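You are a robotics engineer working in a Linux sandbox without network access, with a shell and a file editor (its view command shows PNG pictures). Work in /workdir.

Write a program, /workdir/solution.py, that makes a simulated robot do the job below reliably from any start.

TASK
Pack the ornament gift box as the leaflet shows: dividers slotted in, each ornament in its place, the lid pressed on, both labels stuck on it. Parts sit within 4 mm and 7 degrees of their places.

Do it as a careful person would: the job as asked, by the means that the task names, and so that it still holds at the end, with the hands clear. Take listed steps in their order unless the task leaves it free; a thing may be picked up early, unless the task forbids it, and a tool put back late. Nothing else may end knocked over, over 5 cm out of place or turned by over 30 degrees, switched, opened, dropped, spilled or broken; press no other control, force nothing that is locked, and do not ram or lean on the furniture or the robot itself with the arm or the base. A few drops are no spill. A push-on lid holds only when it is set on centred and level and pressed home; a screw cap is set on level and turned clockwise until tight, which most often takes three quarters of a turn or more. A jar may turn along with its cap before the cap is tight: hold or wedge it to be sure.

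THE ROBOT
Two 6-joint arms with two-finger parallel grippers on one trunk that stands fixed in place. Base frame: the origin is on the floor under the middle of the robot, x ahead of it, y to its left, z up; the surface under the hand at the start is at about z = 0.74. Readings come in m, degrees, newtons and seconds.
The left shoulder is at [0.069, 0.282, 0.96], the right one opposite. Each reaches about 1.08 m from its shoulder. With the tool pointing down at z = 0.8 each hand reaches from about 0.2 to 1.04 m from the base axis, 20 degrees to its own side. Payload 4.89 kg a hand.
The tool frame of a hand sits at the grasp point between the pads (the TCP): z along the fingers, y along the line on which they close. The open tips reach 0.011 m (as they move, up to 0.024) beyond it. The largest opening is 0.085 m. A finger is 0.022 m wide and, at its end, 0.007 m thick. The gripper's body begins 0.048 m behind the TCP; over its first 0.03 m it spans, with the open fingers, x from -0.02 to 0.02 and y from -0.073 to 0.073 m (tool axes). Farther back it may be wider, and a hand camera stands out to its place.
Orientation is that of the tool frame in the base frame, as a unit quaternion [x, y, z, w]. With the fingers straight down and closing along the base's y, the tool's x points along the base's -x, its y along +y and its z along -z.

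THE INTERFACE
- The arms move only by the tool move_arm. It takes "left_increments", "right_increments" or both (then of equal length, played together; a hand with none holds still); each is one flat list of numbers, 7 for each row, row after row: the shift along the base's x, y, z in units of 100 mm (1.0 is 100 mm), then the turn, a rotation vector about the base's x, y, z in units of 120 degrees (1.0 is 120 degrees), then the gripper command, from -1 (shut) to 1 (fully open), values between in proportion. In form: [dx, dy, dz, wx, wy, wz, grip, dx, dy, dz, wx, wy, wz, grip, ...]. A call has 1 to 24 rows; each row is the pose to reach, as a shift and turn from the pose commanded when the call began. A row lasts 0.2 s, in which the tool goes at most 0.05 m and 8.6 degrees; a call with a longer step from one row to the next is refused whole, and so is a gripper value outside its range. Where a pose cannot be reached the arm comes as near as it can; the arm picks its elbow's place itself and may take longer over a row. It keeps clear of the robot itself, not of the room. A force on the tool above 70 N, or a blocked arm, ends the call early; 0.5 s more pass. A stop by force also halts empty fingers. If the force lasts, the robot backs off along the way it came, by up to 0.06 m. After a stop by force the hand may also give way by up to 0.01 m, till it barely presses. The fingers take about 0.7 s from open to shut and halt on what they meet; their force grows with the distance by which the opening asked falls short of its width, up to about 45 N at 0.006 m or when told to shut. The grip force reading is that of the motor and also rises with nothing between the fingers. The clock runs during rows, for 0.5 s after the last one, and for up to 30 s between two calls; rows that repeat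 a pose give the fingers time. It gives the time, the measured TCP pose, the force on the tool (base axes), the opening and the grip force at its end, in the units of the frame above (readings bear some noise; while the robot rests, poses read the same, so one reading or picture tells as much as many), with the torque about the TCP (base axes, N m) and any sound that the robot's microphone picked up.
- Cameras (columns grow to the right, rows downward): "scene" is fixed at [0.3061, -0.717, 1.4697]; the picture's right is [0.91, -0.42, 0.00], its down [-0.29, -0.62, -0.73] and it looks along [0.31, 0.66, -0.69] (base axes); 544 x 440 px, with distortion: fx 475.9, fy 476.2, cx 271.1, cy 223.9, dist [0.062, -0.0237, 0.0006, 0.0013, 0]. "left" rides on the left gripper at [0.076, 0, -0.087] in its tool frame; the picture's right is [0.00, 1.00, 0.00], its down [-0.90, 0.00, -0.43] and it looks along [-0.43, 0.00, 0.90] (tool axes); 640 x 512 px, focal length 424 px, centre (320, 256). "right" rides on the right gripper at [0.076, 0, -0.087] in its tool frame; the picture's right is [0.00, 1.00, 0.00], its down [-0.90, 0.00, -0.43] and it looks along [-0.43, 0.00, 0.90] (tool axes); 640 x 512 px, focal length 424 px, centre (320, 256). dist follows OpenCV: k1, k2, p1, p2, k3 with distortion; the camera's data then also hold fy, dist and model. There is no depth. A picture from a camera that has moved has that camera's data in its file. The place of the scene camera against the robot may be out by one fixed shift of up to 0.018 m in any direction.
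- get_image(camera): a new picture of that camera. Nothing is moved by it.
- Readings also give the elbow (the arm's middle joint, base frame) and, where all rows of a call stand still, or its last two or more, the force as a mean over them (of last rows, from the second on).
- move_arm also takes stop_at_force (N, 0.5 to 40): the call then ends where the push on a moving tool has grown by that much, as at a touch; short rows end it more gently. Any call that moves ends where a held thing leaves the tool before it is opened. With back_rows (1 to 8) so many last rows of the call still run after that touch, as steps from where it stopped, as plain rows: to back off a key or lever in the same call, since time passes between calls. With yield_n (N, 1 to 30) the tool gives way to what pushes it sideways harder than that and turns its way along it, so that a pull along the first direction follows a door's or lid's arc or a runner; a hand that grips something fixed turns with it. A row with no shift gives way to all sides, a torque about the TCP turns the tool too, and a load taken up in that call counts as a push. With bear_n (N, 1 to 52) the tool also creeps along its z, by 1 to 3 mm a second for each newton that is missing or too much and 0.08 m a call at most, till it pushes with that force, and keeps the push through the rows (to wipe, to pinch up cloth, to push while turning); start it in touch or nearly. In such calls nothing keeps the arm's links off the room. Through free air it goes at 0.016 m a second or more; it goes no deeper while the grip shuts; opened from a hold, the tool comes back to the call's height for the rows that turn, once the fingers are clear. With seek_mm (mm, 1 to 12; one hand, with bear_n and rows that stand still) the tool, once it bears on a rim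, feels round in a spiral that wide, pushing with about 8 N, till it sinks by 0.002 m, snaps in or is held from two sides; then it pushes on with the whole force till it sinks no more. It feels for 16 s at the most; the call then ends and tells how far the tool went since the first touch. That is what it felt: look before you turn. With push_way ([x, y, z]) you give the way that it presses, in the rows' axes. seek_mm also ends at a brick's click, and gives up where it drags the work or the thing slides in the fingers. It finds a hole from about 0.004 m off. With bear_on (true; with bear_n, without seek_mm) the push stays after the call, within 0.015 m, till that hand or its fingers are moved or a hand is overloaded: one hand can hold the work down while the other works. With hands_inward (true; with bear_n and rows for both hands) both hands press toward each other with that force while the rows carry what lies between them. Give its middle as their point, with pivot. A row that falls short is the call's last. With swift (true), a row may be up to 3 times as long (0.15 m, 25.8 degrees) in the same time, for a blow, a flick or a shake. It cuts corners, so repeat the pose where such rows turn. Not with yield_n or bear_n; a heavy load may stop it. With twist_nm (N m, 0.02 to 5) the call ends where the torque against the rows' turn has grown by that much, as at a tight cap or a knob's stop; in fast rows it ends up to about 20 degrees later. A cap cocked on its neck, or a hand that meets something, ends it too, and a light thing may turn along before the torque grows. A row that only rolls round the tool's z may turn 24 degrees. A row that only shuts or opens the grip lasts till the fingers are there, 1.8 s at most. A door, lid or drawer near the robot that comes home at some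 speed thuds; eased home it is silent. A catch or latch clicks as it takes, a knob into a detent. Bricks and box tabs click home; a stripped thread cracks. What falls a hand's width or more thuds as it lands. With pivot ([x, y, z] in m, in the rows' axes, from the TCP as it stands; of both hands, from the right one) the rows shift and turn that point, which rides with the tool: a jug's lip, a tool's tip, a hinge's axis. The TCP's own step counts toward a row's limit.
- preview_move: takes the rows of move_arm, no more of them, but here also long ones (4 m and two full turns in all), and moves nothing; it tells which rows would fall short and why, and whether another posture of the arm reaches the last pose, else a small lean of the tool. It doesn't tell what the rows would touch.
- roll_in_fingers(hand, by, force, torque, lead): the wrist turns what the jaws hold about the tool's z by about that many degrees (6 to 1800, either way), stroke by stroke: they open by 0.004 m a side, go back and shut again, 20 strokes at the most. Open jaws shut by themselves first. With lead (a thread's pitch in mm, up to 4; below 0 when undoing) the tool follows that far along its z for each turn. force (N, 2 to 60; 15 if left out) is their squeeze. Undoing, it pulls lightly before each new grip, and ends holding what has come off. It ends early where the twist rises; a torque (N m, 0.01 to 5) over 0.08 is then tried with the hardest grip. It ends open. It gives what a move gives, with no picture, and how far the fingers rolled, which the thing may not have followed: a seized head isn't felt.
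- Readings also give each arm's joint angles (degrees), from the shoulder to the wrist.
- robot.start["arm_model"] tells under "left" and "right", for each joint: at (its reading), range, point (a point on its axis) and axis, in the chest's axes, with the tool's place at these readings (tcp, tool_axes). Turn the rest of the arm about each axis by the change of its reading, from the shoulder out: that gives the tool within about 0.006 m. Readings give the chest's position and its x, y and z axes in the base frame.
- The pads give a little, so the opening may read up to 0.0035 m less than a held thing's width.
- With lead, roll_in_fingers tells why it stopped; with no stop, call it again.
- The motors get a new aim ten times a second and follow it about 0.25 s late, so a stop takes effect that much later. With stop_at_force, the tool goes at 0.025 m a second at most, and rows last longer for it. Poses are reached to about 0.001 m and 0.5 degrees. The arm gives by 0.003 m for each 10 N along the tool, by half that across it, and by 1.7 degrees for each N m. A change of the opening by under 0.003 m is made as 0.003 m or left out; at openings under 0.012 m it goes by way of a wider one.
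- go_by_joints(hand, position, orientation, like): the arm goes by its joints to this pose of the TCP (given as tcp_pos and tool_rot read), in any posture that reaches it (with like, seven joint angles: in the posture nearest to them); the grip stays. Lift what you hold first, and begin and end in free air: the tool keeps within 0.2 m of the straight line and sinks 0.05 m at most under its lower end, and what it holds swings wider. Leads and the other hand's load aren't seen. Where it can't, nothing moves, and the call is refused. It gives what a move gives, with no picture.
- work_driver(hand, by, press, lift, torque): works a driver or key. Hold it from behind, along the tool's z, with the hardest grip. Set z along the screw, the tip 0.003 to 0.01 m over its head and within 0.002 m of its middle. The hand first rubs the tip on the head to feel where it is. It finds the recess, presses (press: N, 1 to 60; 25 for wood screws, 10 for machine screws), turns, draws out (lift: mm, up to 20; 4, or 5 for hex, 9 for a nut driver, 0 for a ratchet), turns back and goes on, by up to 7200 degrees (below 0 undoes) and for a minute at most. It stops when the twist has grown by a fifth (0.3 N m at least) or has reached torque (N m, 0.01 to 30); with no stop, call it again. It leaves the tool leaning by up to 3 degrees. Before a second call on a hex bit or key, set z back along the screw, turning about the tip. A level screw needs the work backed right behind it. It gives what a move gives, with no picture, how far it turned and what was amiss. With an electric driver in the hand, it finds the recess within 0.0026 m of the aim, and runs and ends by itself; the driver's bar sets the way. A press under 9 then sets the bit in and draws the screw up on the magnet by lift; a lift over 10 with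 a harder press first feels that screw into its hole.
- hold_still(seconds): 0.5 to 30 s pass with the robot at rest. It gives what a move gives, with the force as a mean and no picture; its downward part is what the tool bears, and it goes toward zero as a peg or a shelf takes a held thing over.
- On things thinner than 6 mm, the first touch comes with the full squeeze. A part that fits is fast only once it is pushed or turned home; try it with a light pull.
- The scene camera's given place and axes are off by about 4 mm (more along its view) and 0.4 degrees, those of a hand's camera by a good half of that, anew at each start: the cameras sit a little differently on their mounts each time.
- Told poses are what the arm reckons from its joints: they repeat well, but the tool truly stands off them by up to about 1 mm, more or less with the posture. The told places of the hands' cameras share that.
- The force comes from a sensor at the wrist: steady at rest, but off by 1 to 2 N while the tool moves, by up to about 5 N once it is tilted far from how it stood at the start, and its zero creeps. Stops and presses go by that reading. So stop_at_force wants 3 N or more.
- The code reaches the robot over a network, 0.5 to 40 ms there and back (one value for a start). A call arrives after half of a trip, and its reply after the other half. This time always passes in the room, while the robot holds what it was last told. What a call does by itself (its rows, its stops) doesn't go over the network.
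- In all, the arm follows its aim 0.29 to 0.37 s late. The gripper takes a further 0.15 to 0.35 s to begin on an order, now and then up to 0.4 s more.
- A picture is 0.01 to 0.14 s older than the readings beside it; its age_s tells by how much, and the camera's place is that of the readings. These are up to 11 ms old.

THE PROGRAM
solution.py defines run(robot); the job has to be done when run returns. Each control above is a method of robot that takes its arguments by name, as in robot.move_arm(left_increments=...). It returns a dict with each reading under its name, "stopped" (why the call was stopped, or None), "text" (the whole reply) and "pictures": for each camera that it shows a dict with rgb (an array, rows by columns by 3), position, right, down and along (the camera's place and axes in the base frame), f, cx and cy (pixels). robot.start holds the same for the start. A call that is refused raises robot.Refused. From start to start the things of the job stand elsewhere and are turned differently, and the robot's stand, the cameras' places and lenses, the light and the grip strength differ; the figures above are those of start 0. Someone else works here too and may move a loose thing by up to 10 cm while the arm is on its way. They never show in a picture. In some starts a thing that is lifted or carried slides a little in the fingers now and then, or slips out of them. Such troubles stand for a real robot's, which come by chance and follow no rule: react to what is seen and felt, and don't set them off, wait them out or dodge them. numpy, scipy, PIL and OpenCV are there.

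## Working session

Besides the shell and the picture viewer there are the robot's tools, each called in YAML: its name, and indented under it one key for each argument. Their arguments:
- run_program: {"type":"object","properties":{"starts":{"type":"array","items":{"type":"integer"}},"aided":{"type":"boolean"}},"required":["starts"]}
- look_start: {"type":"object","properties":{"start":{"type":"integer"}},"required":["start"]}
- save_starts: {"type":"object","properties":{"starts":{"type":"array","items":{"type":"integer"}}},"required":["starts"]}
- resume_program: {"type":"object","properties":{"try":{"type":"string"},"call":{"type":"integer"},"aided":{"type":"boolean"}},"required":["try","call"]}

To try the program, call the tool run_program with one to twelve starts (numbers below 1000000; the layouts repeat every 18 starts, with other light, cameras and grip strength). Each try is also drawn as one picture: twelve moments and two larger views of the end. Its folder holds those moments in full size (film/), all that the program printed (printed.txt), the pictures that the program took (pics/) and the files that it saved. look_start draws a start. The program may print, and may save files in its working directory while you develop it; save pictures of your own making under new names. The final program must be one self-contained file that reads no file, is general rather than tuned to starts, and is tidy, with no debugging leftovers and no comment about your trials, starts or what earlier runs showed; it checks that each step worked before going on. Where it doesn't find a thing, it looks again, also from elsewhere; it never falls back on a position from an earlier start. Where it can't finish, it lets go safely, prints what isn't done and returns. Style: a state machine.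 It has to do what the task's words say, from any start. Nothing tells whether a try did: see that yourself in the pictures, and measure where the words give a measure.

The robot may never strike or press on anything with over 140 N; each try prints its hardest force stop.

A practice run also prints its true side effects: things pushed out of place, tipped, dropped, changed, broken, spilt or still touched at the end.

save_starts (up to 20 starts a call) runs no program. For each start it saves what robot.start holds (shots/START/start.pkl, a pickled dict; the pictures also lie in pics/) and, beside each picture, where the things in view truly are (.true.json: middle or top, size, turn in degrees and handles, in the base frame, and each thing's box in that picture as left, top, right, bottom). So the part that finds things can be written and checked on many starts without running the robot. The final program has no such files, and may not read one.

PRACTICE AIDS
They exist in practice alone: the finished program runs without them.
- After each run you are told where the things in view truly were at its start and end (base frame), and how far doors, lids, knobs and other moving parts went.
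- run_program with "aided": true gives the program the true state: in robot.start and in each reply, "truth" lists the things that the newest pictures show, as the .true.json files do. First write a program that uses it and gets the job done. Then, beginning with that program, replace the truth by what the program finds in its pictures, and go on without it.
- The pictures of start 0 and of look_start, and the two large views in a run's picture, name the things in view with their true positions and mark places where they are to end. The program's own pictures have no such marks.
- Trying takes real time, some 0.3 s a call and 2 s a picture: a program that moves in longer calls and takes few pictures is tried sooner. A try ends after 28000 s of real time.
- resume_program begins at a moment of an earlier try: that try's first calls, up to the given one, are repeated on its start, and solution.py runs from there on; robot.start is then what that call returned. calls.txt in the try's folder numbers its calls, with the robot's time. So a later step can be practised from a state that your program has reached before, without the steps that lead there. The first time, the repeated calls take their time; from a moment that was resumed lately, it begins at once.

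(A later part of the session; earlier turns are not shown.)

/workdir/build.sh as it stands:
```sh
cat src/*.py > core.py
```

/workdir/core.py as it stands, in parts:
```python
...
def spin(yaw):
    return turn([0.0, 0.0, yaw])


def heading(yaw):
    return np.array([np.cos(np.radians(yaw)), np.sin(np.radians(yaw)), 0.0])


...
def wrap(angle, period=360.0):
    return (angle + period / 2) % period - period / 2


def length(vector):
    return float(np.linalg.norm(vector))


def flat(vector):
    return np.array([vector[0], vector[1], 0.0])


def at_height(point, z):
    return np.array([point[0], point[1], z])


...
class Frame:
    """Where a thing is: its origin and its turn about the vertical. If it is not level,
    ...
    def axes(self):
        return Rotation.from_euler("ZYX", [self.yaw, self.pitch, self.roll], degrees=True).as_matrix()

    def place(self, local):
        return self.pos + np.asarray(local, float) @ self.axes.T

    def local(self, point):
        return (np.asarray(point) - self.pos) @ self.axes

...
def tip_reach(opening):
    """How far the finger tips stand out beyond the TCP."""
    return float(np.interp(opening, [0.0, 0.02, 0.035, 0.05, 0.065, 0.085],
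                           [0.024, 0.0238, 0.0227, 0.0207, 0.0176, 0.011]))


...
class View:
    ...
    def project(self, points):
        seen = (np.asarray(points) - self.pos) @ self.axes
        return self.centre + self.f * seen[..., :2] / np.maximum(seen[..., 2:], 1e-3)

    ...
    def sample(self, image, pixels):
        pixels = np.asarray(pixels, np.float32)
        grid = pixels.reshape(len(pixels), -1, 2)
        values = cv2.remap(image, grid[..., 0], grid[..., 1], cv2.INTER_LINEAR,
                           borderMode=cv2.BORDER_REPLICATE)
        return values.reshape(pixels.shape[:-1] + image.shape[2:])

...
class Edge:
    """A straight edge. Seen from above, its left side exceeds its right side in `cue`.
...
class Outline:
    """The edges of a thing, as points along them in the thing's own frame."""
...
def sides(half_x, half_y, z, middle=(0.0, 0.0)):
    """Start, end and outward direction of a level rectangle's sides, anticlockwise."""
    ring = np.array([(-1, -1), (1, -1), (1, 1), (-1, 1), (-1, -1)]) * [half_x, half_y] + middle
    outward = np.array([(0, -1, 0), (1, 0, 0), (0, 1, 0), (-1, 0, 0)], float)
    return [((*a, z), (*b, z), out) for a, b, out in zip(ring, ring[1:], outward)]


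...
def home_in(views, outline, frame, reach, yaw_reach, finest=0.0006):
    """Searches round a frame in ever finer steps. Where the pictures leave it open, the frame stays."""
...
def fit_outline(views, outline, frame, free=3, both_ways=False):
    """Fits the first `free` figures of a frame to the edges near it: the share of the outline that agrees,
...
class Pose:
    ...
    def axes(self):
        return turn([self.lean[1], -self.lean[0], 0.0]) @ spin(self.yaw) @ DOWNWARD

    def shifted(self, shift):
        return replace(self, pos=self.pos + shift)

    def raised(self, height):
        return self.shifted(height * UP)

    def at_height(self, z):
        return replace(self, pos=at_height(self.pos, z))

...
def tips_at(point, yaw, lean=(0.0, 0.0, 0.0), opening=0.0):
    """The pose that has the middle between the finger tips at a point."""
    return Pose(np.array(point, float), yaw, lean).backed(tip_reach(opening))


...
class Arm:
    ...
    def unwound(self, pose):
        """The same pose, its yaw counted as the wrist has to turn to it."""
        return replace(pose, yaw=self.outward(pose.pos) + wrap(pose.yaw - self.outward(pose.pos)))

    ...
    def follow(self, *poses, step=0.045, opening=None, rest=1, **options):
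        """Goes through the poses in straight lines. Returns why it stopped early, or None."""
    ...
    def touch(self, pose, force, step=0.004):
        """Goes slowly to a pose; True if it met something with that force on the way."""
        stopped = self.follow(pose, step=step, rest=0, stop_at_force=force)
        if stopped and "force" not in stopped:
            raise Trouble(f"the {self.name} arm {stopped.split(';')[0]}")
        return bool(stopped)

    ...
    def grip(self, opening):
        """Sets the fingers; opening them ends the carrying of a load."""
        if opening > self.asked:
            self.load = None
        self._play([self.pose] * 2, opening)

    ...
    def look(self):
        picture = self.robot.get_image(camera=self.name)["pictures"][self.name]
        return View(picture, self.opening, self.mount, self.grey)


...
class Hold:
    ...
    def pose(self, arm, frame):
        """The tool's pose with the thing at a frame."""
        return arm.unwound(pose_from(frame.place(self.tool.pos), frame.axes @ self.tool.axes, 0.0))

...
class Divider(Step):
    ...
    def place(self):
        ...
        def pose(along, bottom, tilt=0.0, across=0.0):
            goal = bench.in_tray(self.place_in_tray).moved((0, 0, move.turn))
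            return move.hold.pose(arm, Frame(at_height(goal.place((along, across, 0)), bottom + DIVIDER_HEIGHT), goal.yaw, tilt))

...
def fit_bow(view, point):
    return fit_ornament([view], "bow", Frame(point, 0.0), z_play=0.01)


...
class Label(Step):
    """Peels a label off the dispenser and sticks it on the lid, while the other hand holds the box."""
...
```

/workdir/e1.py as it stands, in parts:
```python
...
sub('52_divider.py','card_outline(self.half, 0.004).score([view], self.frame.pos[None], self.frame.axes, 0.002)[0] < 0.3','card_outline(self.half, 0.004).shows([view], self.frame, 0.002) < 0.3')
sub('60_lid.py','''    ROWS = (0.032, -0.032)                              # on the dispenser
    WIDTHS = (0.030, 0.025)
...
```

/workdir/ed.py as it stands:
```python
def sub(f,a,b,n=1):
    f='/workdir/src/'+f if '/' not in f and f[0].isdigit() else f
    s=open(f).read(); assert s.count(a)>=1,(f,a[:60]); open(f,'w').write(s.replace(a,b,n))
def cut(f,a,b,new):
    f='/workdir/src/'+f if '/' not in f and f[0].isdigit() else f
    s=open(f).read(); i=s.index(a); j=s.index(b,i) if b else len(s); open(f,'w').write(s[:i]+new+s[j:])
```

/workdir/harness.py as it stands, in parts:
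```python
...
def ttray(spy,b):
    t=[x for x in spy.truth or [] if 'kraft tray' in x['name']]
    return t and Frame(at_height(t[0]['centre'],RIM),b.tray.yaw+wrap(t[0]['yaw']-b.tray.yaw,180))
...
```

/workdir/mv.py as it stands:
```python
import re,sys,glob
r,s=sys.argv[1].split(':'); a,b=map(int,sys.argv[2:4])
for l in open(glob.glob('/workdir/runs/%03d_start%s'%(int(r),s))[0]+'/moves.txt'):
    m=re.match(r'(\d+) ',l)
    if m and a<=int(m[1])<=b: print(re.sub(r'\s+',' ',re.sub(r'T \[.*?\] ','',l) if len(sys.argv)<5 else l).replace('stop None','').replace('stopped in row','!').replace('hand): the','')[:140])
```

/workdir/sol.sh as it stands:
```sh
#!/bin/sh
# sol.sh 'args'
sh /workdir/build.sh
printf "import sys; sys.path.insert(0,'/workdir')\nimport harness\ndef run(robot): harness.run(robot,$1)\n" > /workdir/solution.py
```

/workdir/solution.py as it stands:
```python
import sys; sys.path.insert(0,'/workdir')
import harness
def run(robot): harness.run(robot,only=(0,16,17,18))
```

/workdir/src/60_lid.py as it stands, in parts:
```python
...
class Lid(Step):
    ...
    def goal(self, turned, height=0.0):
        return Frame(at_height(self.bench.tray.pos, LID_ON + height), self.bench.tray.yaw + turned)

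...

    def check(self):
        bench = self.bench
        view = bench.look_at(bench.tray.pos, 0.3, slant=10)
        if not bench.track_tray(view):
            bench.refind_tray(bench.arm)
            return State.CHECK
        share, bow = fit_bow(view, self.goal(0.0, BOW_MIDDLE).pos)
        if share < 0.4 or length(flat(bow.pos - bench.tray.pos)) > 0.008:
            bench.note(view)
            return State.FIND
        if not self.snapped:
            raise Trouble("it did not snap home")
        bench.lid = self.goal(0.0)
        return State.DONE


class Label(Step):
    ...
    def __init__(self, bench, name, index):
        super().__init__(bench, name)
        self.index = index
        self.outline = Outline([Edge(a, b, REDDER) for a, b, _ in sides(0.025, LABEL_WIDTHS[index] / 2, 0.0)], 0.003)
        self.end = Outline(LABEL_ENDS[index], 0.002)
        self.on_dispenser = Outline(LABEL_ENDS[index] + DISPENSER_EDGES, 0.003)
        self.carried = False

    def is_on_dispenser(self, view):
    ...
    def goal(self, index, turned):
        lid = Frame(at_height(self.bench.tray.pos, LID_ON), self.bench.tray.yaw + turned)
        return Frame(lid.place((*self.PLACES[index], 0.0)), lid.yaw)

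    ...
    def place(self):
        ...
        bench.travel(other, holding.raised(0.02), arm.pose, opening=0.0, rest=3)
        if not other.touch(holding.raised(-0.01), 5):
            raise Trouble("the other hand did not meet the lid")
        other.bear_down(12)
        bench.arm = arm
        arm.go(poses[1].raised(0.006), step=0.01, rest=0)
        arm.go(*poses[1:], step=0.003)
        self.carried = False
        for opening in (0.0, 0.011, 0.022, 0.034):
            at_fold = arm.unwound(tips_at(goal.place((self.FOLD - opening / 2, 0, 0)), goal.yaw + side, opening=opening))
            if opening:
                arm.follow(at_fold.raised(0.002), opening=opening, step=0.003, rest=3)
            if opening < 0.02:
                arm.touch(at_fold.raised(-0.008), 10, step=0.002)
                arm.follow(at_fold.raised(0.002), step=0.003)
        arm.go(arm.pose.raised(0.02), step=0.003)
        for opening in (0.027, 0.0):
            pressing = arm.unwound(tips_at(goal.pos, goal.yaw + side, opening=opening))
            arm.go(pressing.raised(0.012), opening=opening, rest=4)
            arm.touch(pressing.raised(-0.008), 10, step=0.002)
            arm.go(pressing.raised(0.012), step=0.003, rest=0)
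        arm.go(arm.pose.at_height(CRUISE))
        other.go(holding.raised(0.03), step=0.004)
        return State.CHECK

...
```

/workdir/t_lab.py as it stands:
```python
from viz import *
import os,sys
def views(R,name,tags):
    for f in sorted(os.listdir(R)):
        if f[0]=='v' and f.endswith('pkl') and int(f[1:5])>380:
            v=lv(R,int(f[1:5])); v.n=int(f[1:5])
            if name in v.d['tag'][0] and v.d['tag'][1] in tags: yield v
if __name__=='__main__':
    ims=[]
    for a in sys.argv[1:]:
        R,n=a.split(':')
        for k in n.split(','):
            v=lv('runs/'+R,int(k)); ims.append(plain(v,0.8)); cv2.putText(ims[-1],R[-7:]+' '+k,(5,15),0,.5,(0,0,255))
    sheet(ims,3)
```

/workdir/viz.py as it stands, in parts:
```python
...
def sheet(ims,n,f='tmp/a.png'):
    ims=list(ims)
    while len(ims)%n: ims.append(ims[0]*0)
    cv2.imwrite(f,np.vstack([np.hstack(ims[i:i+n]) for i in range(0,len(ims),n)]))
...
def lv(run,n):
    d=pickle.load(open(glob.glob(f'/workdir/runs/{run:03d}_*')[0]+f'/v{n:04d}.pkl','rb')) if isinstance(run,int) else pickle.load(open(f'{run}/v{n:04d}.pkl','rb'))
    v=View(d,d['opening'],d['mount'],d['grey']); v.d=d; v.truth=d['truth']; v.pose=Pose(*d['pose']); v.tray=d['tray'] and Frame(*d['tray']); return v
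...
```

```bash
cd /workdir && for s in 18 24 29 30 31 32 3 2; do echo == $s; sed -n '/^#16/,$p' runs/065_start$s/log.txt | grep -E "^the|seen|pick>place|preview|heard" | cut -c1-150 | uniq -c; done; grep -n "label" runs/065_start18/moves.txt | head; python3 mv.py 65:18 80 108
```

```text
== 18
      1    pick>place @52 cpu 0 right lean 0 yaw 1 open 60 w 38.9 
      1       heard 63 snap
      1    pick>place @84 cpu 5 right lean 45 yaw 109 open 33 w 0.3 
      1    check>done @115 cpu 1 seen 0.78 [-9.5  1.1  0. ] 0.0 trayerr [ 0.2 -1.6 -0.7]
      1    pick>place @129 cpu 1 right lean 38 yaw 108 open 36 w 0.3 
      1    check>done @159 cpu 0 seen 0.58 [-9.7 -1.4  0. ] 0.0 trayerr [ 0.3 -0.1 -0.6]
== 24
      1    pick>place @48 cpu 0 right lean 0 yaw -1 open 60 w 38.7 
      1       heard 59 snap
      1    pick>place @80 cpu 3 right lean 45 yaw 117 open 33 w 0.3 
      1    check>done @110 cpu 0 seen 0.63 [1.7 0.1 0. ] 0.0 trayerr [1.3 1.5 0.2]
      1    pick>place @123 cpu 2 right lean 45 yaw 116 open 33 w 0.3 
      1    check>done @153 cpu 0 seen 0.80 [-0.1  0.8  0. ] 0.0 trayerr [ 1.5  1.3 -0.1]
== 29
      1    pick>place @49 cpu 0 right lean 0 yaw -7 open 60 w 38.9 
      6 the lid: it caught on the tray's rim
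== 30
      1    pick>place @49 cpu 0 right lean 0 yaw -57 open 60 w 38.7 
      1 the lid: it caught on the tray's rim
      1       heard 71 snap
      1    pick>place @92 cpu 5 left lean 45 yaw 98 open 33 w 0.4 
      1    check>done @121 cpu 0 seen 0.80 [-0.8 -0.1  0. ] 0.0 trayerr [-0.2 -0.2  0.4]
      1    pick>place @135 cpu 1 right lean 30 yaw 98 open 40 w 0.4 
      1    check>done @165 cpu 0 seen 0.79 [-5.7 -1.6  0. ] 1.7 trayerr [ 0.4 -0.1  0.3]
== 31
      1    pick>place @48 cpu 0 right lean 0 yaw 0 open 60 w 38.8 
      1       heard 59 snap
      1    pick>place @80 cpu 4 right lean 38 yaw 53 open 36 w 0.4 
      1    check>done @109 cpu 0 seen 0.70 [1.1 2.6 0. ] 0.0 trayerr [ 0.4  1.9 -0.2]
      1    pick>place @122 cpu 1 right lean 45 yaw 53 open 33 w 0.4 
      1    check>done @152 cpu 0 seen 0.62 [0.9 3.4 0. ] 0.0 trayerr [-0.2  1.9  0.1]
== 32
      1    pick>place @48 cpu 0 right lean 0 yaw -2 open 60 w 38.8 
      1       heard 59 snap
      1    pick>place @80 cpu 12 right lean 45 yaw -71 open 33 w 0.3 
      1    check>done @113 cpu 0 seen 0.75 [-9.5  0.8  0. ] 0.0 trayerr [-1.7 -0.4  0.1]
      1    pick>place @126 cpu 1 right lean 45 yaw -72 open 33 w 0.3 
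      1    check>done @157 cpu 0 seen 0.57 [0. 0. 0.] 1.7 trayerr [-2.2 -1.   0.4]
== 3
      1    pick>place @48 cpu 0 right lean 0 yaw -3 open 60 w 38.9 
      6 the lid: it caught on the tray's rim
== 2
      1    pick>place @49 cpu 0 right lean 0 yaw -5 open 60 w 38.8 
      1       heard 60 snap
      1    pick>place @81 cpu 4 right lean 30 yaw 103 open 40 w 0.3 
      1    check>done @111 cpu 0 seen 0.65 [1.6 1.  0. ] 0.0 trayerr [ 0.8  0.7 -0.2]
      1    pick>place @124 cpu 2 right lean 30 yaw 102 open 40 w 0.3 
      1    check>done @154 cpu 0 seen 0.78 [-9.1 -0.8  0. ] 0.0 trayerr [ 1.5  1.2 -0.2]
55:-- the price label find
57:-- the price label pick
65:-- the price label place
91:-- the price label check
95:-- the caution label find
97:-- the caution label pick
106:-- the caution label place
133:-- the caution label check
80 r t174 [ 432.3 -177. 815.9] F [ 0.8 -0.8 0.8] w 32.8 rows 1  
81 r t177 [ 448.8 -171.7 797.8] F [ 0.6 -0.7 1.1] w 32.8 rows 7 stop 5 
82 r t178 [ 448.8 -171.7 797.8] F [ 0.6 -1. 1.3] w 0.3 rows 2  
83 r t181 [ 448.8 -171.6 847.4] F [ 0.9 -0.7 0.4] w 0.3 rows 12  
85 r t185 [721.7 -93.4 865.3] F [-0.4 0.4 0.8] w 0.3 rows 14  
87 r t187 [721.8 -93.4 865.6] F [-0.7 0.1 1.2] w 0.3 rows 4  
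88 l t193 [732.2 74.6 827.5] F [ 0. 0.6 -0.7] w 0.0 rows 19  
89 l t195 [732.4 74.5 808.8] F [0.1 0.7 1.2] w 0.0 rows 8 stop 5 ! 8 (left  force on the tool changed 
90 l t196 [732.3 74.6 807.1] F [-1.9 2. 12. ] w 0.0 rows 5  
91 r t198 [721.9 -93.7 846.8] F [-0.3 0.2 0.9] w 0.3 rows 2  
92 r t202 [720.9 -96. 815.7] F [-0.1 -1. 0.3] w 0.3 rows 17  
93 r t204 [722.1 -96.1 810.6] F [0.7 0. 0.4] w 0.3 rows 7 stop 10 ! 7 (right  force on the tool changed 
94 r t205 [722. -95.7 813. ] F [ 1.2 0.5 -0.3] w 0.3 rows 2  
95 r t206 [ 721.3 -101.3 813.1] F [0. 0.1 0.3] w 10.9 rows 5  
96 r t208 [ 720.8 -101.1 809.9] F [ 0.3 -0.4 1.2] w 10.9 rows 6 stop 10 ! 6 (right  force on the tool changed 
97 r t209 [ 721.3 -101.3 812.1] F [-0.3 0.1 -0.3] w 10.9 rows 2  
98 r t211 [ 721. -107.2 811.6] F [-0.1 0.2 0. ] w 22.1 rows 5  
99 r t213 [ 720.3 -112.5 810.6] F [0. 0.3 0. ] w 33.9 rows 6  
100 r t215 [ 720.4 -112.6 830.8] F [ 0. -0.2 -0.7] w 33.9 rows 8  
101 r t217 [722.2 -87.4 821.1] F [-0.2 -0.6 -0.1] w 27.2 rows 5  
102 r t219 [722.1 -87.5 809.3] F [0.5 0. 1.4] w 27.2 rows 11 stop 10 ! 11 (right  force on the tool change 
103 r t221 [721.7 -87.7 820.8] F [ 0. 0. -0.3] w 27.2 rows 5  
104 r t223 [721.8 -87.7 822. ] F [-0.1 0.1 -0.4] w 0.0 rows 5  
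105 r t226 [721.9 -87.8 809.4] F [ 0.4 -0.1 1.2] w 0.0 rows 11 stop 10 ! 11 (right  force on the tool change 
106 r t228 [721.8 -87. 822. ] F [-0.3 0.3 -0.4] w 0.0 rows 5  
107 r t229 [722.1 -87.1 879.9] F [-0.3 0.2 -0.2] w 0.0 rows 3  
108 l t231 [732.4 75.2 830.1] F [ 0.2 0.6 -1.2] w 0.0 rows 9  
```

```bash
cd /workdir && grep "^#17" runs/065_start18/log.txt; sh sol.sh "first=17,restore='/workdir/runs/065_start18/state17.pkl',film=2"; cat > t_film2.py <<'E'
from t_lab import *
import t_lab
R='runs/'+sys.argv[1]; ims=[]
name=sys.argv[2]; idx=int(name=='caution'); turn_=int(sys.argv[3])
for f in sorted(os.listdir(R)):
    if f[0]=='v' and f.endswith('pkl'):
        v=lv(R,int(f[1:5]))
        if name not in v.d['tag'][0] or v.d['tag'][1]!='place' or v.pose.pos[2]>.85: continue
        lid=Frame(at_height(v.tray.pos,LID_ON),v.tray.yaw+turn_); g=Frame(lid.place((*Label.PLACES[idx],0)),lid.yaw)
        xs,ys=np.meshgrid(np.arange(0.035,-0.04,-0.0002),np.arange(-0.02,0.02,0.0002))
        im=v.sample(v.rgb,v.project(g.place(np.dstack([xs,ys,0*xs]))))[:,:,::-1]
        im=np.clip(gam(im,0.7),0,255).astype(np.uint8).copy()
        for x in (0.025,-0.025,-0.00835): cv2.line(im,(int((0.035-x)/0.0002),0),(int((0.035-x)/0.0002),200),(0,255,0))
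        cv2.putText(im,'%s z%.1f w%.0f'%(f[1:5],(v.pose.pos[2]+v.pose.axes[2,2]*tip_reach(v.d['opening'])-LID_ON)*1000,v.d['opening']*1000),(5,15),0,.5,(0,255,255)); ims.append(im)
sheet(ims[:int(sys.argv[4]) if len(sys.argv)>4 else 12],4)
E
```

```text
#17 the price label  @68 t=153
```

resume_program:
  try: "065_start18"
  call: 68
  aided: true

```text
start 18: the program ran to its end; ended at 340 s after 125 calls; force stops 0; side effects: none; picture: runs/066_start18/film.png
truly, at the start (base frame, m): large kraft tray middle [0.674, -0.017, 0.762], turned -93.0 degrees; long divider middle [0.795, -0.017, 0.764], turned -89.0 degrees; short divider middle [0.829, -0.016, 0.764], turned -89.0 degrees; short divider middle [0.863, -0.015, 0.764], turned -89.0 degrees; red bauble middle [0.613, 0.172, 0.764], turned 70.0 degrees; red bauble middle [0.479, 0.311, 0.76], turned 46.0 degrees; gold bauble middle [0.717, 0.26, 0.764], turned -2.0 degrees; gold bauble middle [0.827, 0.187, 0.764], turned -169.0 degrees; red yarn ball middle [0.83, 0.093, 0.756], turned 101.0 degrees; red yarn ball middle [0.407, 0.286, 0.756], turned -175.0 degrees; gilded pine cone middle [0.731, 0.325, 0.759], turned -180.0 degrees; gilded pine cone middle [0.732, 0.205, 0.759], turned 0.0 degrees; berry sprig middle [0.717, 0.413, 0.757], turned 57.0 degrees; cinnamon bundle middle [0.845, 0.329, 0.756], turned -90.0 degrees; berry sprig middle [0.509, 0.053, 0.754], turned 179.0 degrees; cinnamon bundle middle [1.006, 0.342, 0.752], turned -86.0 degrees
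truly, at the end (base frame, m): large kraft tray middle [0.674, -0.016, 0.762], turned -93.0 degrees; long divider middle [0.795, -0.017, 0.764], turned -89.0 degrees; short divider middle [0.829, -0.016, 0.764], turned -89.0 degrees; short divider middle [0.863, -0.015, 0.764], turned -89.0 degrees; red bauble middle [0.613, 0.172, 0.764], turned 70.0 degrees; red bauble middle [0.479, 0.311, 0.76], turned 46.0 degrees; gold bauble middle [0.717, 0.26, 0.764], turned -2.0 degrees; gold bauble middle [0.827, 0.187, 0.764], turned -169.0 degrees; red yarn ball middle [0.83, 0.093, 0.756], turned 101.0 degrees; red yarn ball middle [0.407, 0.286, 0.756], turned -175.0 degrees; gilded pine cone middle [0.731, 0.325, 0.759], turned -180.0 degrees; gilded pine cone middle [0.732, 0.205, 0.759], turned 0.0 degrees; berry sprig middle [0.717, 0.413, 0.757], turned 57.0 degrees; cinnamon bundle middle [0.845, 0.329, 0.756], turned -90.0 degrees; berry sprig middle [0.509, 0.053, 0.754], turned 179.0 degrees; cinnamon bundle middle [1.006, 0.342, 0.752], turned -86.0 degrees
Not done: the caution label (it seems to be 10 mm and 0 degrees off its place)
calls 193 pics 45 t 339.9
```

```bash
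cd /workdir && grep seen runs/066_start18/log.txt; python3 t_film2.py 066_start18 price 0 12; cp tmp/a.png tmp/b.png; python3 t_film2.py 066_start18 caution 0 12; python3 -c "
import cv2,numpy as np
cv2.imwrite('tmp/a.png',np.vstack([cv2.imread('tmp/b.png'),cv2.imread('tmp/a.png')]))"
```

```text
   check>done @131 cpu 1 seen 0.77 [0.8 0.9 0. ] 0.0 trayerr [ 1.  -1.7 -0.7]
   check>done @191 cpu 0 seen 0.55 [-9.9 -1.2  0. ] 0.0 trayerr [ 0.1 -0.  -0.5]
```

View /workdir/tmp/a.png

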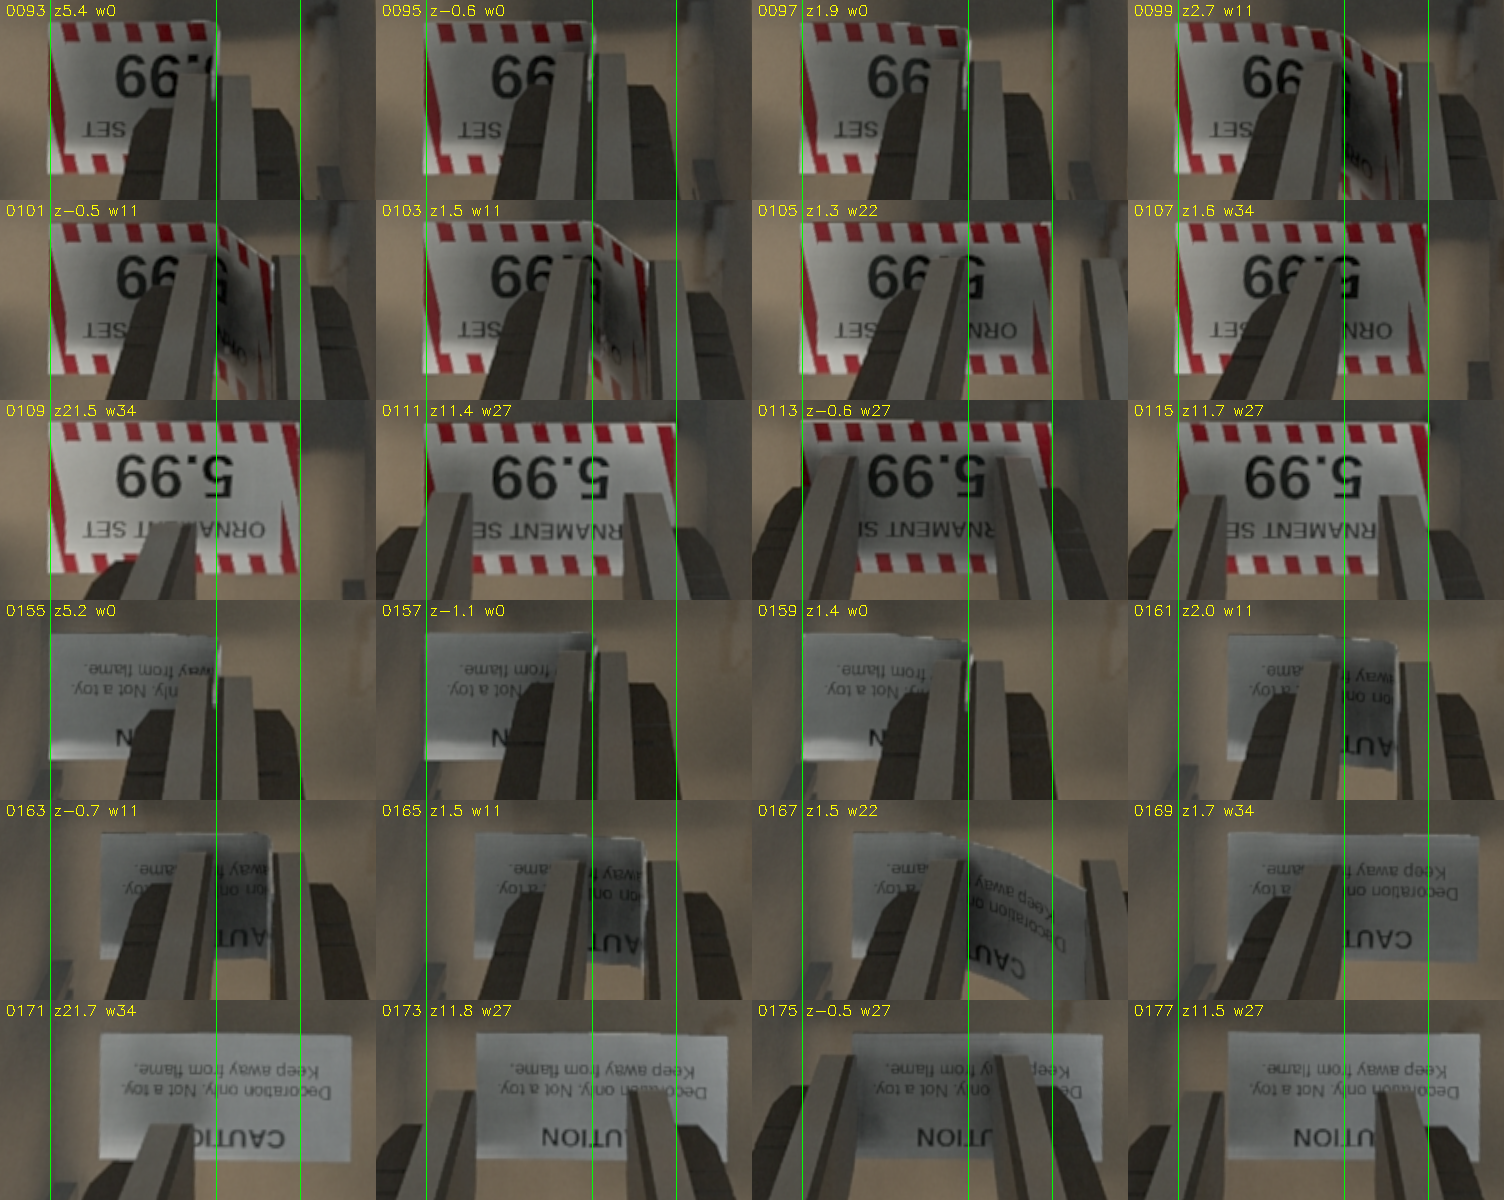

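```bash
cd /workdir
python3 - <<'E'
from ed import *
cut('60_lid.py','''        for opening in (0.0, 0.011, 0.022, 0.034):''','''        for opening in (0.027, 0.0):''','''        self.stick(goal, arm.unwound(tips_at(goal.place((self.FOLD, 0, 0)), goal.yaw + side)))
''')
sub('60_lid.py','''    def check(self):
        bench = self.bench
        if bench.label_turn''','''    def stick(self, goal, at_fold):
        """Opens the fingers bit by bit, pressing each time. Until the glue has taken, the label follows
        one finger or the other, so the hand first brings its free end back to its place."""
        arm, along = self.move.arm, heading(goal.yaw)
        arm.touch(at_fold.raised(-0.008), 10, step=0.002)
        for opening in (0.013, 0.022, 0.034):
            arm.grip(opening)
            for _ in range(2):
                score, frame = home_in([arm.look()], self.free_end, goal, 0.009, 0.0)
                error = goal.local(frame.pos)[0]
                print("      end", opening, round(score, 2), (goal.local(frame.pos) / MM).round(1))
                if score < 0.45 or abs(error) < 0.0018 or opening > 0.015:
                    break
                arm.follow(arm.pose.shifted(0.0005 * UP - error * along), step=0.002, rest=2)
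            arm.touch(arm.pose.raised(-0.008), 10, step=0.002)
        arm.grip(0.046)
        arm.go(arm.pose.raised(0.02), step=0.003)

    def check(self):
        bench = self.bench
        if bench.label_turn''')
sub('60_lid.py','''        self.end = Outline(LABEL_ENDS[index], 0.002)
''','''        self.end = Outline(LABEL_ENDS[index], 0.002)
        self.free_end = Outline([Edge(a, b, REDDER) for a, b, out in sides(0.006, LABEL_WIDTHS[index] / 2, 0.0, (0.019, 0))
                                 if out[0] > -1], 0.002)
''')
E
python3 - <<'E'
import sys; sys.path.insert(0,'/workdir')
from t_lab import *
for f in sorted(os.listdir('runs/065_start31')):
    if f[0]=='v' and f.endswith('pkl') and int(f[1:5])>44:
        v=lv('runs/065_start31',int(f[1:5])); T=ttray(v)
        if T and length(flat(v.pose.pos-T.pos))<.15:
            s,fr=fit_outline([v],TRAY_FINE,home_in([v],TRAY_FINE,v.tray,.005,2)[1],both_ways=True)
            print(f,v.d['tag'],'yaw %.0f z %.3f'%(v.pose.yaw,v.pose.pos[2]),'%.2f'%s,(T.local(fr.pos)*1000)[:2].round(1),round(fr.yaw-T.yaw,1),len(v.truth))
E
python3 mv.py 65:29 49 72; python3 mv.py 65:3 52 58
```

```text
v0050.pkl ('the lid', 'place') yaw -13 z 0.882 0.72 [-0.1  1.4] -0.1 16
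v0052.pkl ('the lid', 'place') yaw -13 z 0.848 1.00 [-0.   1.2] -0.1 16
v0064.pkl ('the lid', 'check') yaw -23 z 0.974 0.95 [0.5 1.3] -0.1 16
v0073.pkl ('the price label', 'pick') yaw 7 z 0.955 0.99 [0.6 1.2] -0.1 16
v0075.pkl ('the price label', 'pick') yaw 53 z 0.823 0.13 [-0.3  1.8] -0.2 16
v0082.pkl ('the price label', 'place') yaw 167 z 0.865 0.76 [ 0.5 -0.2] -0.0 16
v0109.pkl ('the price label', 'check') yaw 154 z 0.927 0.97 [0.4 1.9] -0.2 16
v0115.pkl ('the caution label', 'pick') yaw 7 z 0.954 0.98 [0.4 2. ] -0.2 16
v0124.pkl ('the caution label', 'place') yaw 166 z 0.865 0.57 [-0.2  0.3] -0.1 16
v0152.pkl ('the caution label', 'check') yaw 158 z 0.927 0.95 [-0.2  1.9] 0.1 16
49 r t130 [ 667.7 -328.3 855.1] F [ 0.3 1. -1.4] w 38.9 rows 5  
50 r t134 [424.8 -62.3 881.2] F [ 1.2 0.3 -0.8] w 38.9 rows 17  
52 r t136 [425.4 -65.1 847.1] F [0.2 0.5 0. ] w 38.9 rows 5  
54 r t138 [425.4 -65.1 847.2] F [ 0.1 0.6 -0.1] w 38.9 rows 2  
55 r t139 [425.6 -65.2 837. ] F [0.7 0.7 0.8] w 38.9 rows 9 stop 4 ! 6 (right  force on the tool changed 
56 r t141 [425.8 -65. 886.9] F [ 0.2 0.4 -0.9] w 38.9 rows 5  
57 r t143 [425.9 -65. 881.5] F [ 1. 1.1 -0.1] w 38.9 rows 5  
59 r t145 [425.2 -64.7 847.5] F [ 0.6 0.5 -0.4] w 38.9 rows 5  
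61 r t147 [421.5 -68.4 851.4] F [ 0.3 1. -1. ] w 38.9 rows 4  
62 r t148 [421.6 -68.4 843.2] F [0.4 0.6 0.6] w 38.0 rows 3 stop 4 
63 r t152 [426.9 -63. 843.3] F [-0.3 0.5 0.5] w 38.0 rows 17  
64 r t153 [427. -62.8 843.2] F [ 0.1 0.4 -0.2] w 38.0 rows 2 stop 5 ! 2 (right  force on the tool changed 
65 r t155 [426. -64.8 893.7] F [ 0.5 0.4 -1.3] w 38.0 rows 5  
66 r t157 [425.5 -65.1 881.6] F [ 0.5 0.7 -0.5] w 38.0 rows 5  
68 r t159 [426.8 -58.1 848.5] F [1.1 0.3 1.8] w 38.0 rows 5  
70 r t160 [431.4 -53.5 852. ] F [0.7 0.2 0.9] w 38.0 rows 4  
71 r t162 [431.8 -53.6 848.2] F [ 1.2 0.4 -0.3] w 38.0 rows 3 stop 4 ! 3 (right  force on the tool changed 
72 r t164 [433.8 -50.9 897.8] F [ 0.7 0.1 -1.3] w 38.0 rows 5  
53 r t136 [434.9 -62.5 847.4] F [ 0.4 -0.2 -1. ] w 38.9 rows 2  
54 r t138 [435.3 -62.6 837.4] F [ 0.3 -0.3 -0.7] w 38.9 rows 9 stop 4 ! 5 (right  force on the tool changed 
55 r t139 [435.5 -62.6 887.3] F [-0.7 0.2 -1.6] w 38.9 rows 5  
56 r t141 [435.4 -62.4 881.4] F [ 0.4 -0.7 -1.3] w 38.9 rows 5  
58 r t143 [435.3 -62.3 847.9] F [ 0.5 0.4 -1.3] w 38.9 rows 5  
```

```bash
cd /workdir && cat > t_lid.py <<'E'
from t_lab import *
for R in sorted(glob.glob('runs/06[125]*')+glob.glob('runs/052*')):
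    log=open(R+'/log.txt').read()
    if '#16' not in log: continue
    a=int(log.split('#16')[1].split('@')[1].split()[0]); k=0; o='%-12s caught %d'%(R[5:],log.count("caught on the tray"))
    for f in sorted(os.listdir(R)):
        if f[0]=='v' and f.endswith('pkl') and a<int(f[1:5])<a+45:
            v=lv(R,int(f[1:5]))
            if v.d['tag']!=('the lid','place') or v.pose.pos[2]>.86: continue
            T=ttray(v); s,fr=fit_outline([v],TRAY_FINE,home_in([v],TRAY_FINE,v.tray,.005,2)[1],both_ways=True)
            o+=' tray %.2f %s %.1f'%(s,((fr.pos-T.pos)*1000)[:2].round(1),fr.yaw-T.yaw)
            top=v.pose.pos[2]-tip_reach(.036)-.0025
            sb,bow=fit_bow(v,at_height(v.pose.pos,top+BOW_MIDDLE))
            F=Frame(at_height(bow.pos,top),fr.yaw); sl,L=fit_outline([v],LID,home_in([v],LID,F,0.001,2.0)[1])
            s6,L6=fit_outline([v],LID,L,free=6)
            loc=lambda p:((p-v.pose.pos)@spin(v.pose.yaw)*1000)[:2].round(1)
            o+=' | bow %.2f %s | lid %.2f %s y%.1f | 6: %.2f %s dz%.1f p%.1f r%.1f'%(sb,loc(bow.pos),sl,loc(L.pos),L.yaw-fr.yaw,s6,loc(L6.pos),(L6.pos[2]-top)*1000,L6.pitch,L6.roll)
            o+=' tw%d'%(abs(wrap(v.pose.yaw-fr.yaw,180))+.5)
            break
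    print(o)
E
python3 t_lid.py; python3 t_lab.py 065_start29:53 065_start3:52 062_start28:0 2>/dev/null || python3 t_lab.py 065_start29:53,60 065_start3:52
```

```text
052_start1   caught 0 tray 0.64 [-1.1  0.3] 0.1 | bow 1.00 [-0.  -0.1] | lid 0.41 [-0.1  0.2] y-0.2 | 6: 0.42 [-0.1  0.2] dz0.0 p-0.4 r-0.0 tw90
052_start2   caught 0 tray 0.97 [-1.3 -0.2] -0.4 | bow 1.00 [0.1 1.1] | lid 0.37 [-0.1  1.9] y0.1 | 6: 0.50 [-0.1  0.8] dz-0.0 p-0.6 r-0.3 tw90
052_start4   caught 0 tray 0.94 [0.5 1.7] -0.4 | bow 1.00 [0.9 0.1] | lid 0.29 [-0.8  0.1] y0.0 | 6: 0.29 [-0.8  0.1] dz0.0 p-0.1 r-0.0 tw88
052_start5   caught 0 tray 0.95 [-0.2  1.6] 0.2 | bow 1.00 [-0.1  1.4] | lid 0.36 [-0.3  1.4] y0.1 | 6: 0.50 [-0.4  1.4] dz0.0 p0.1 r-0.4 tw90
052_start8   caught 0 tray 0.99 [-0.3  1.5] 0.0 | bow 1.00 [0.1 0.5] | lid 0.41 [-0.4  0.7] y-0.2 | 6: 0.50 [-0.5  2.1] dz0.0 p-0.9 r0.4 tw90
061_start17  caught 0 tray 0.92 [-0.8 -1.3] -0.7 | bow 1.00 [0.5 0.7] | lid 0.50 [0.2 1.1] y-0.1 | 6: 0.49 [0.2 0.1] dz0.1 p-0.5 r-0.1 tw90
061_start3   caught 0 tray 0.76 [ 0.3 -1.4] 0.0 | bow 1.00 [ 1.  -1.1] | lid 0.38 [-0.2 -1.1] y-0.0 | 6: 0.51 [-0.3 -1.1] dz0.0 p-0.4 r-0.3 tw90
061_start9   caught 0 tray 0.71 [-0.6  0.8] -0.1 | bow 1.00 [2.  0.2] | lid 0.26 [1.5 0.2] y-0.0 | 6: 0.26 [1.5 0.2] dz0.0 p-0.0 r0.0 tw90
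062_start18  caught 0 tray 0.88 [0.9 0.7] 0.1 | bow 1.00 [-0.   0.5] | lid 0.31 [-0.2  0.5] y-0.0 | 6: 0.40 [-0.3  0.5] dz0.0 p0.4 r-0.4 tw90
062_start24  caught 0 tray 0.58 [-2.3 -0.2] -0.2 | bow 1.00 [-0.   0.8] | lid 0.35 [-0.2  0.8] y-0.2 | 6: 0.49 [-0.3  0.8] dz0.0 p-0.2 r-0.6 tw90
062_start25  caught 0 tray 0.69 [-0.8 -1. ] -0.0 | bow 1.00 [-0.1 -0.8] | lid 0.38 [-0.2 -0.8] y-0.3 | 6: 0.41 [-0.2 -0.8] dz0.0 p-0.1 r-0.2 tw90
062_start28  caught 7 tray 0.93 [0.6 0.1] 0.0 | bow 0.95 [0.4 0.2] | lid 0.08 [0.6 0.2] y1.9 | 6: 0.24 [0.4 0.2] dz0.0 p0.9 r-0.7 tw90
062_start29  caught 0 tray 0.91 [-0.4  0.9] 0.4 | bow 1.00 [2.6 0.1] | lid 0.35 [3.7 1.4] y-0.0 | 6: 0.35 [3.7 1.4] dz-0.0 p-0.0 r-0.0 tw90
062_start30  caught 0 tray 0.96 [-0.5  0.4] 0.2 | bow 1.00 [ 0.9 -0.3] | lid 0.45 [1.5 0.4] y0.0 | 6: 0.45 [1.4 0.4] dz0.0 p0.0 r-0.1 tw90
062_start31  caught 1 tray 0.75 [-1.   0.3] -0.2 | bow 1.00 [ 1.5 -0.6] | lid 0.37 [ 3.1 -1.5] y-0.0 | 6: 0.42 [ 3.2 -1.5] dz-0.0 p2.1 r0.4 tw90
062_start32  caught 0 tray 1.00 [ 1.1 -1.7] -0.3 | bow 1.00 [-0.4 -1.3] | lid 0.51 [-0.5 -1.3] y0.0 | 6: 0.51 [-0.4 -1.3] dz0.3 p0.0 r0.3 tw90
065_start18  caught 0 tray 0.80 [0.6 0.2] -0.5 | bow 1.00 [0.4 0.2] | lid 0.31 [-0.1  0.1] y0.3 | 6: 0.46 [-0.2  0.1] dz0.0 p-0.1 r-0.3 tw90
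065_start2   caught 0 tray 0.96 [-1.2 -0.5] -0.2 | bow 1.00 [1.  1.2] | lid 0.27 [0.7 1.9] y0.1 | 6: 0.40 [0.6 1.9] dz0.0 p-0.4 r-0.5 tw90
065_start24  caught 0 tray 0.70 [-2. -1.] 0.2 | bow 1.00 [-0.5  0.8] | lid 0.36 [-1.   0.7] y-0.2 | 6: 0.49 [-1.1  0.6] dz0.0 p-0.2 r-0.4 tw90
065_start29  caught 7 tray 0.88 [-1.4  0.7] 0.6 | bow 1.00 [2.8 0.9] | lid 0.04 [3.1 0.9] y1.0 | 6: 0.03 [2.4 0.9] dz0.0 p-2.3 r-1.1 tw90
065_start3   caught 7 tray 0.88 [ 0.6 -1. ] -0.2 | bow 1.00 [ 2.3 -0.5] | lid 0.06 [ 3.1 -0.6] y-1.6 | 6: 0.44 [-0.3 -0.5] dz0.1 p-0.2 r-1.8 tw90
065_start30  caught 1 tray 0.96 [-0.8  0.7] 0.5 | bow 1.00 [ 2.5 -0.2] | lid 0.17 [ 4.1 -0.7] y-1.8 | 6: 0.54 [ 6.1 -0.7] dz-0.0 p-1.3 r0.9 tw90
065_start31  caught 0 tray 1.00 [-1.2  0.3] -0.1 | bow 1.00 [ 1.1 -0.1] | lid 0.35 [ 0.9 -0.3] y0.2 | 6: 0.49 [ 1.  -0.3] dz-0.0 p-0.2 r0.4 tw90
065_start32  caught 0 tray 1.00 [ 0.4 -1.7] 0.2 | bow 1.00 [-0.  -1.4] | lid 0.38 [-0.7 -0.6] y0.3 | 6: 0.53 [-0.6 -1.5] dz0.9 p-0.0 r0.1 tw90
```

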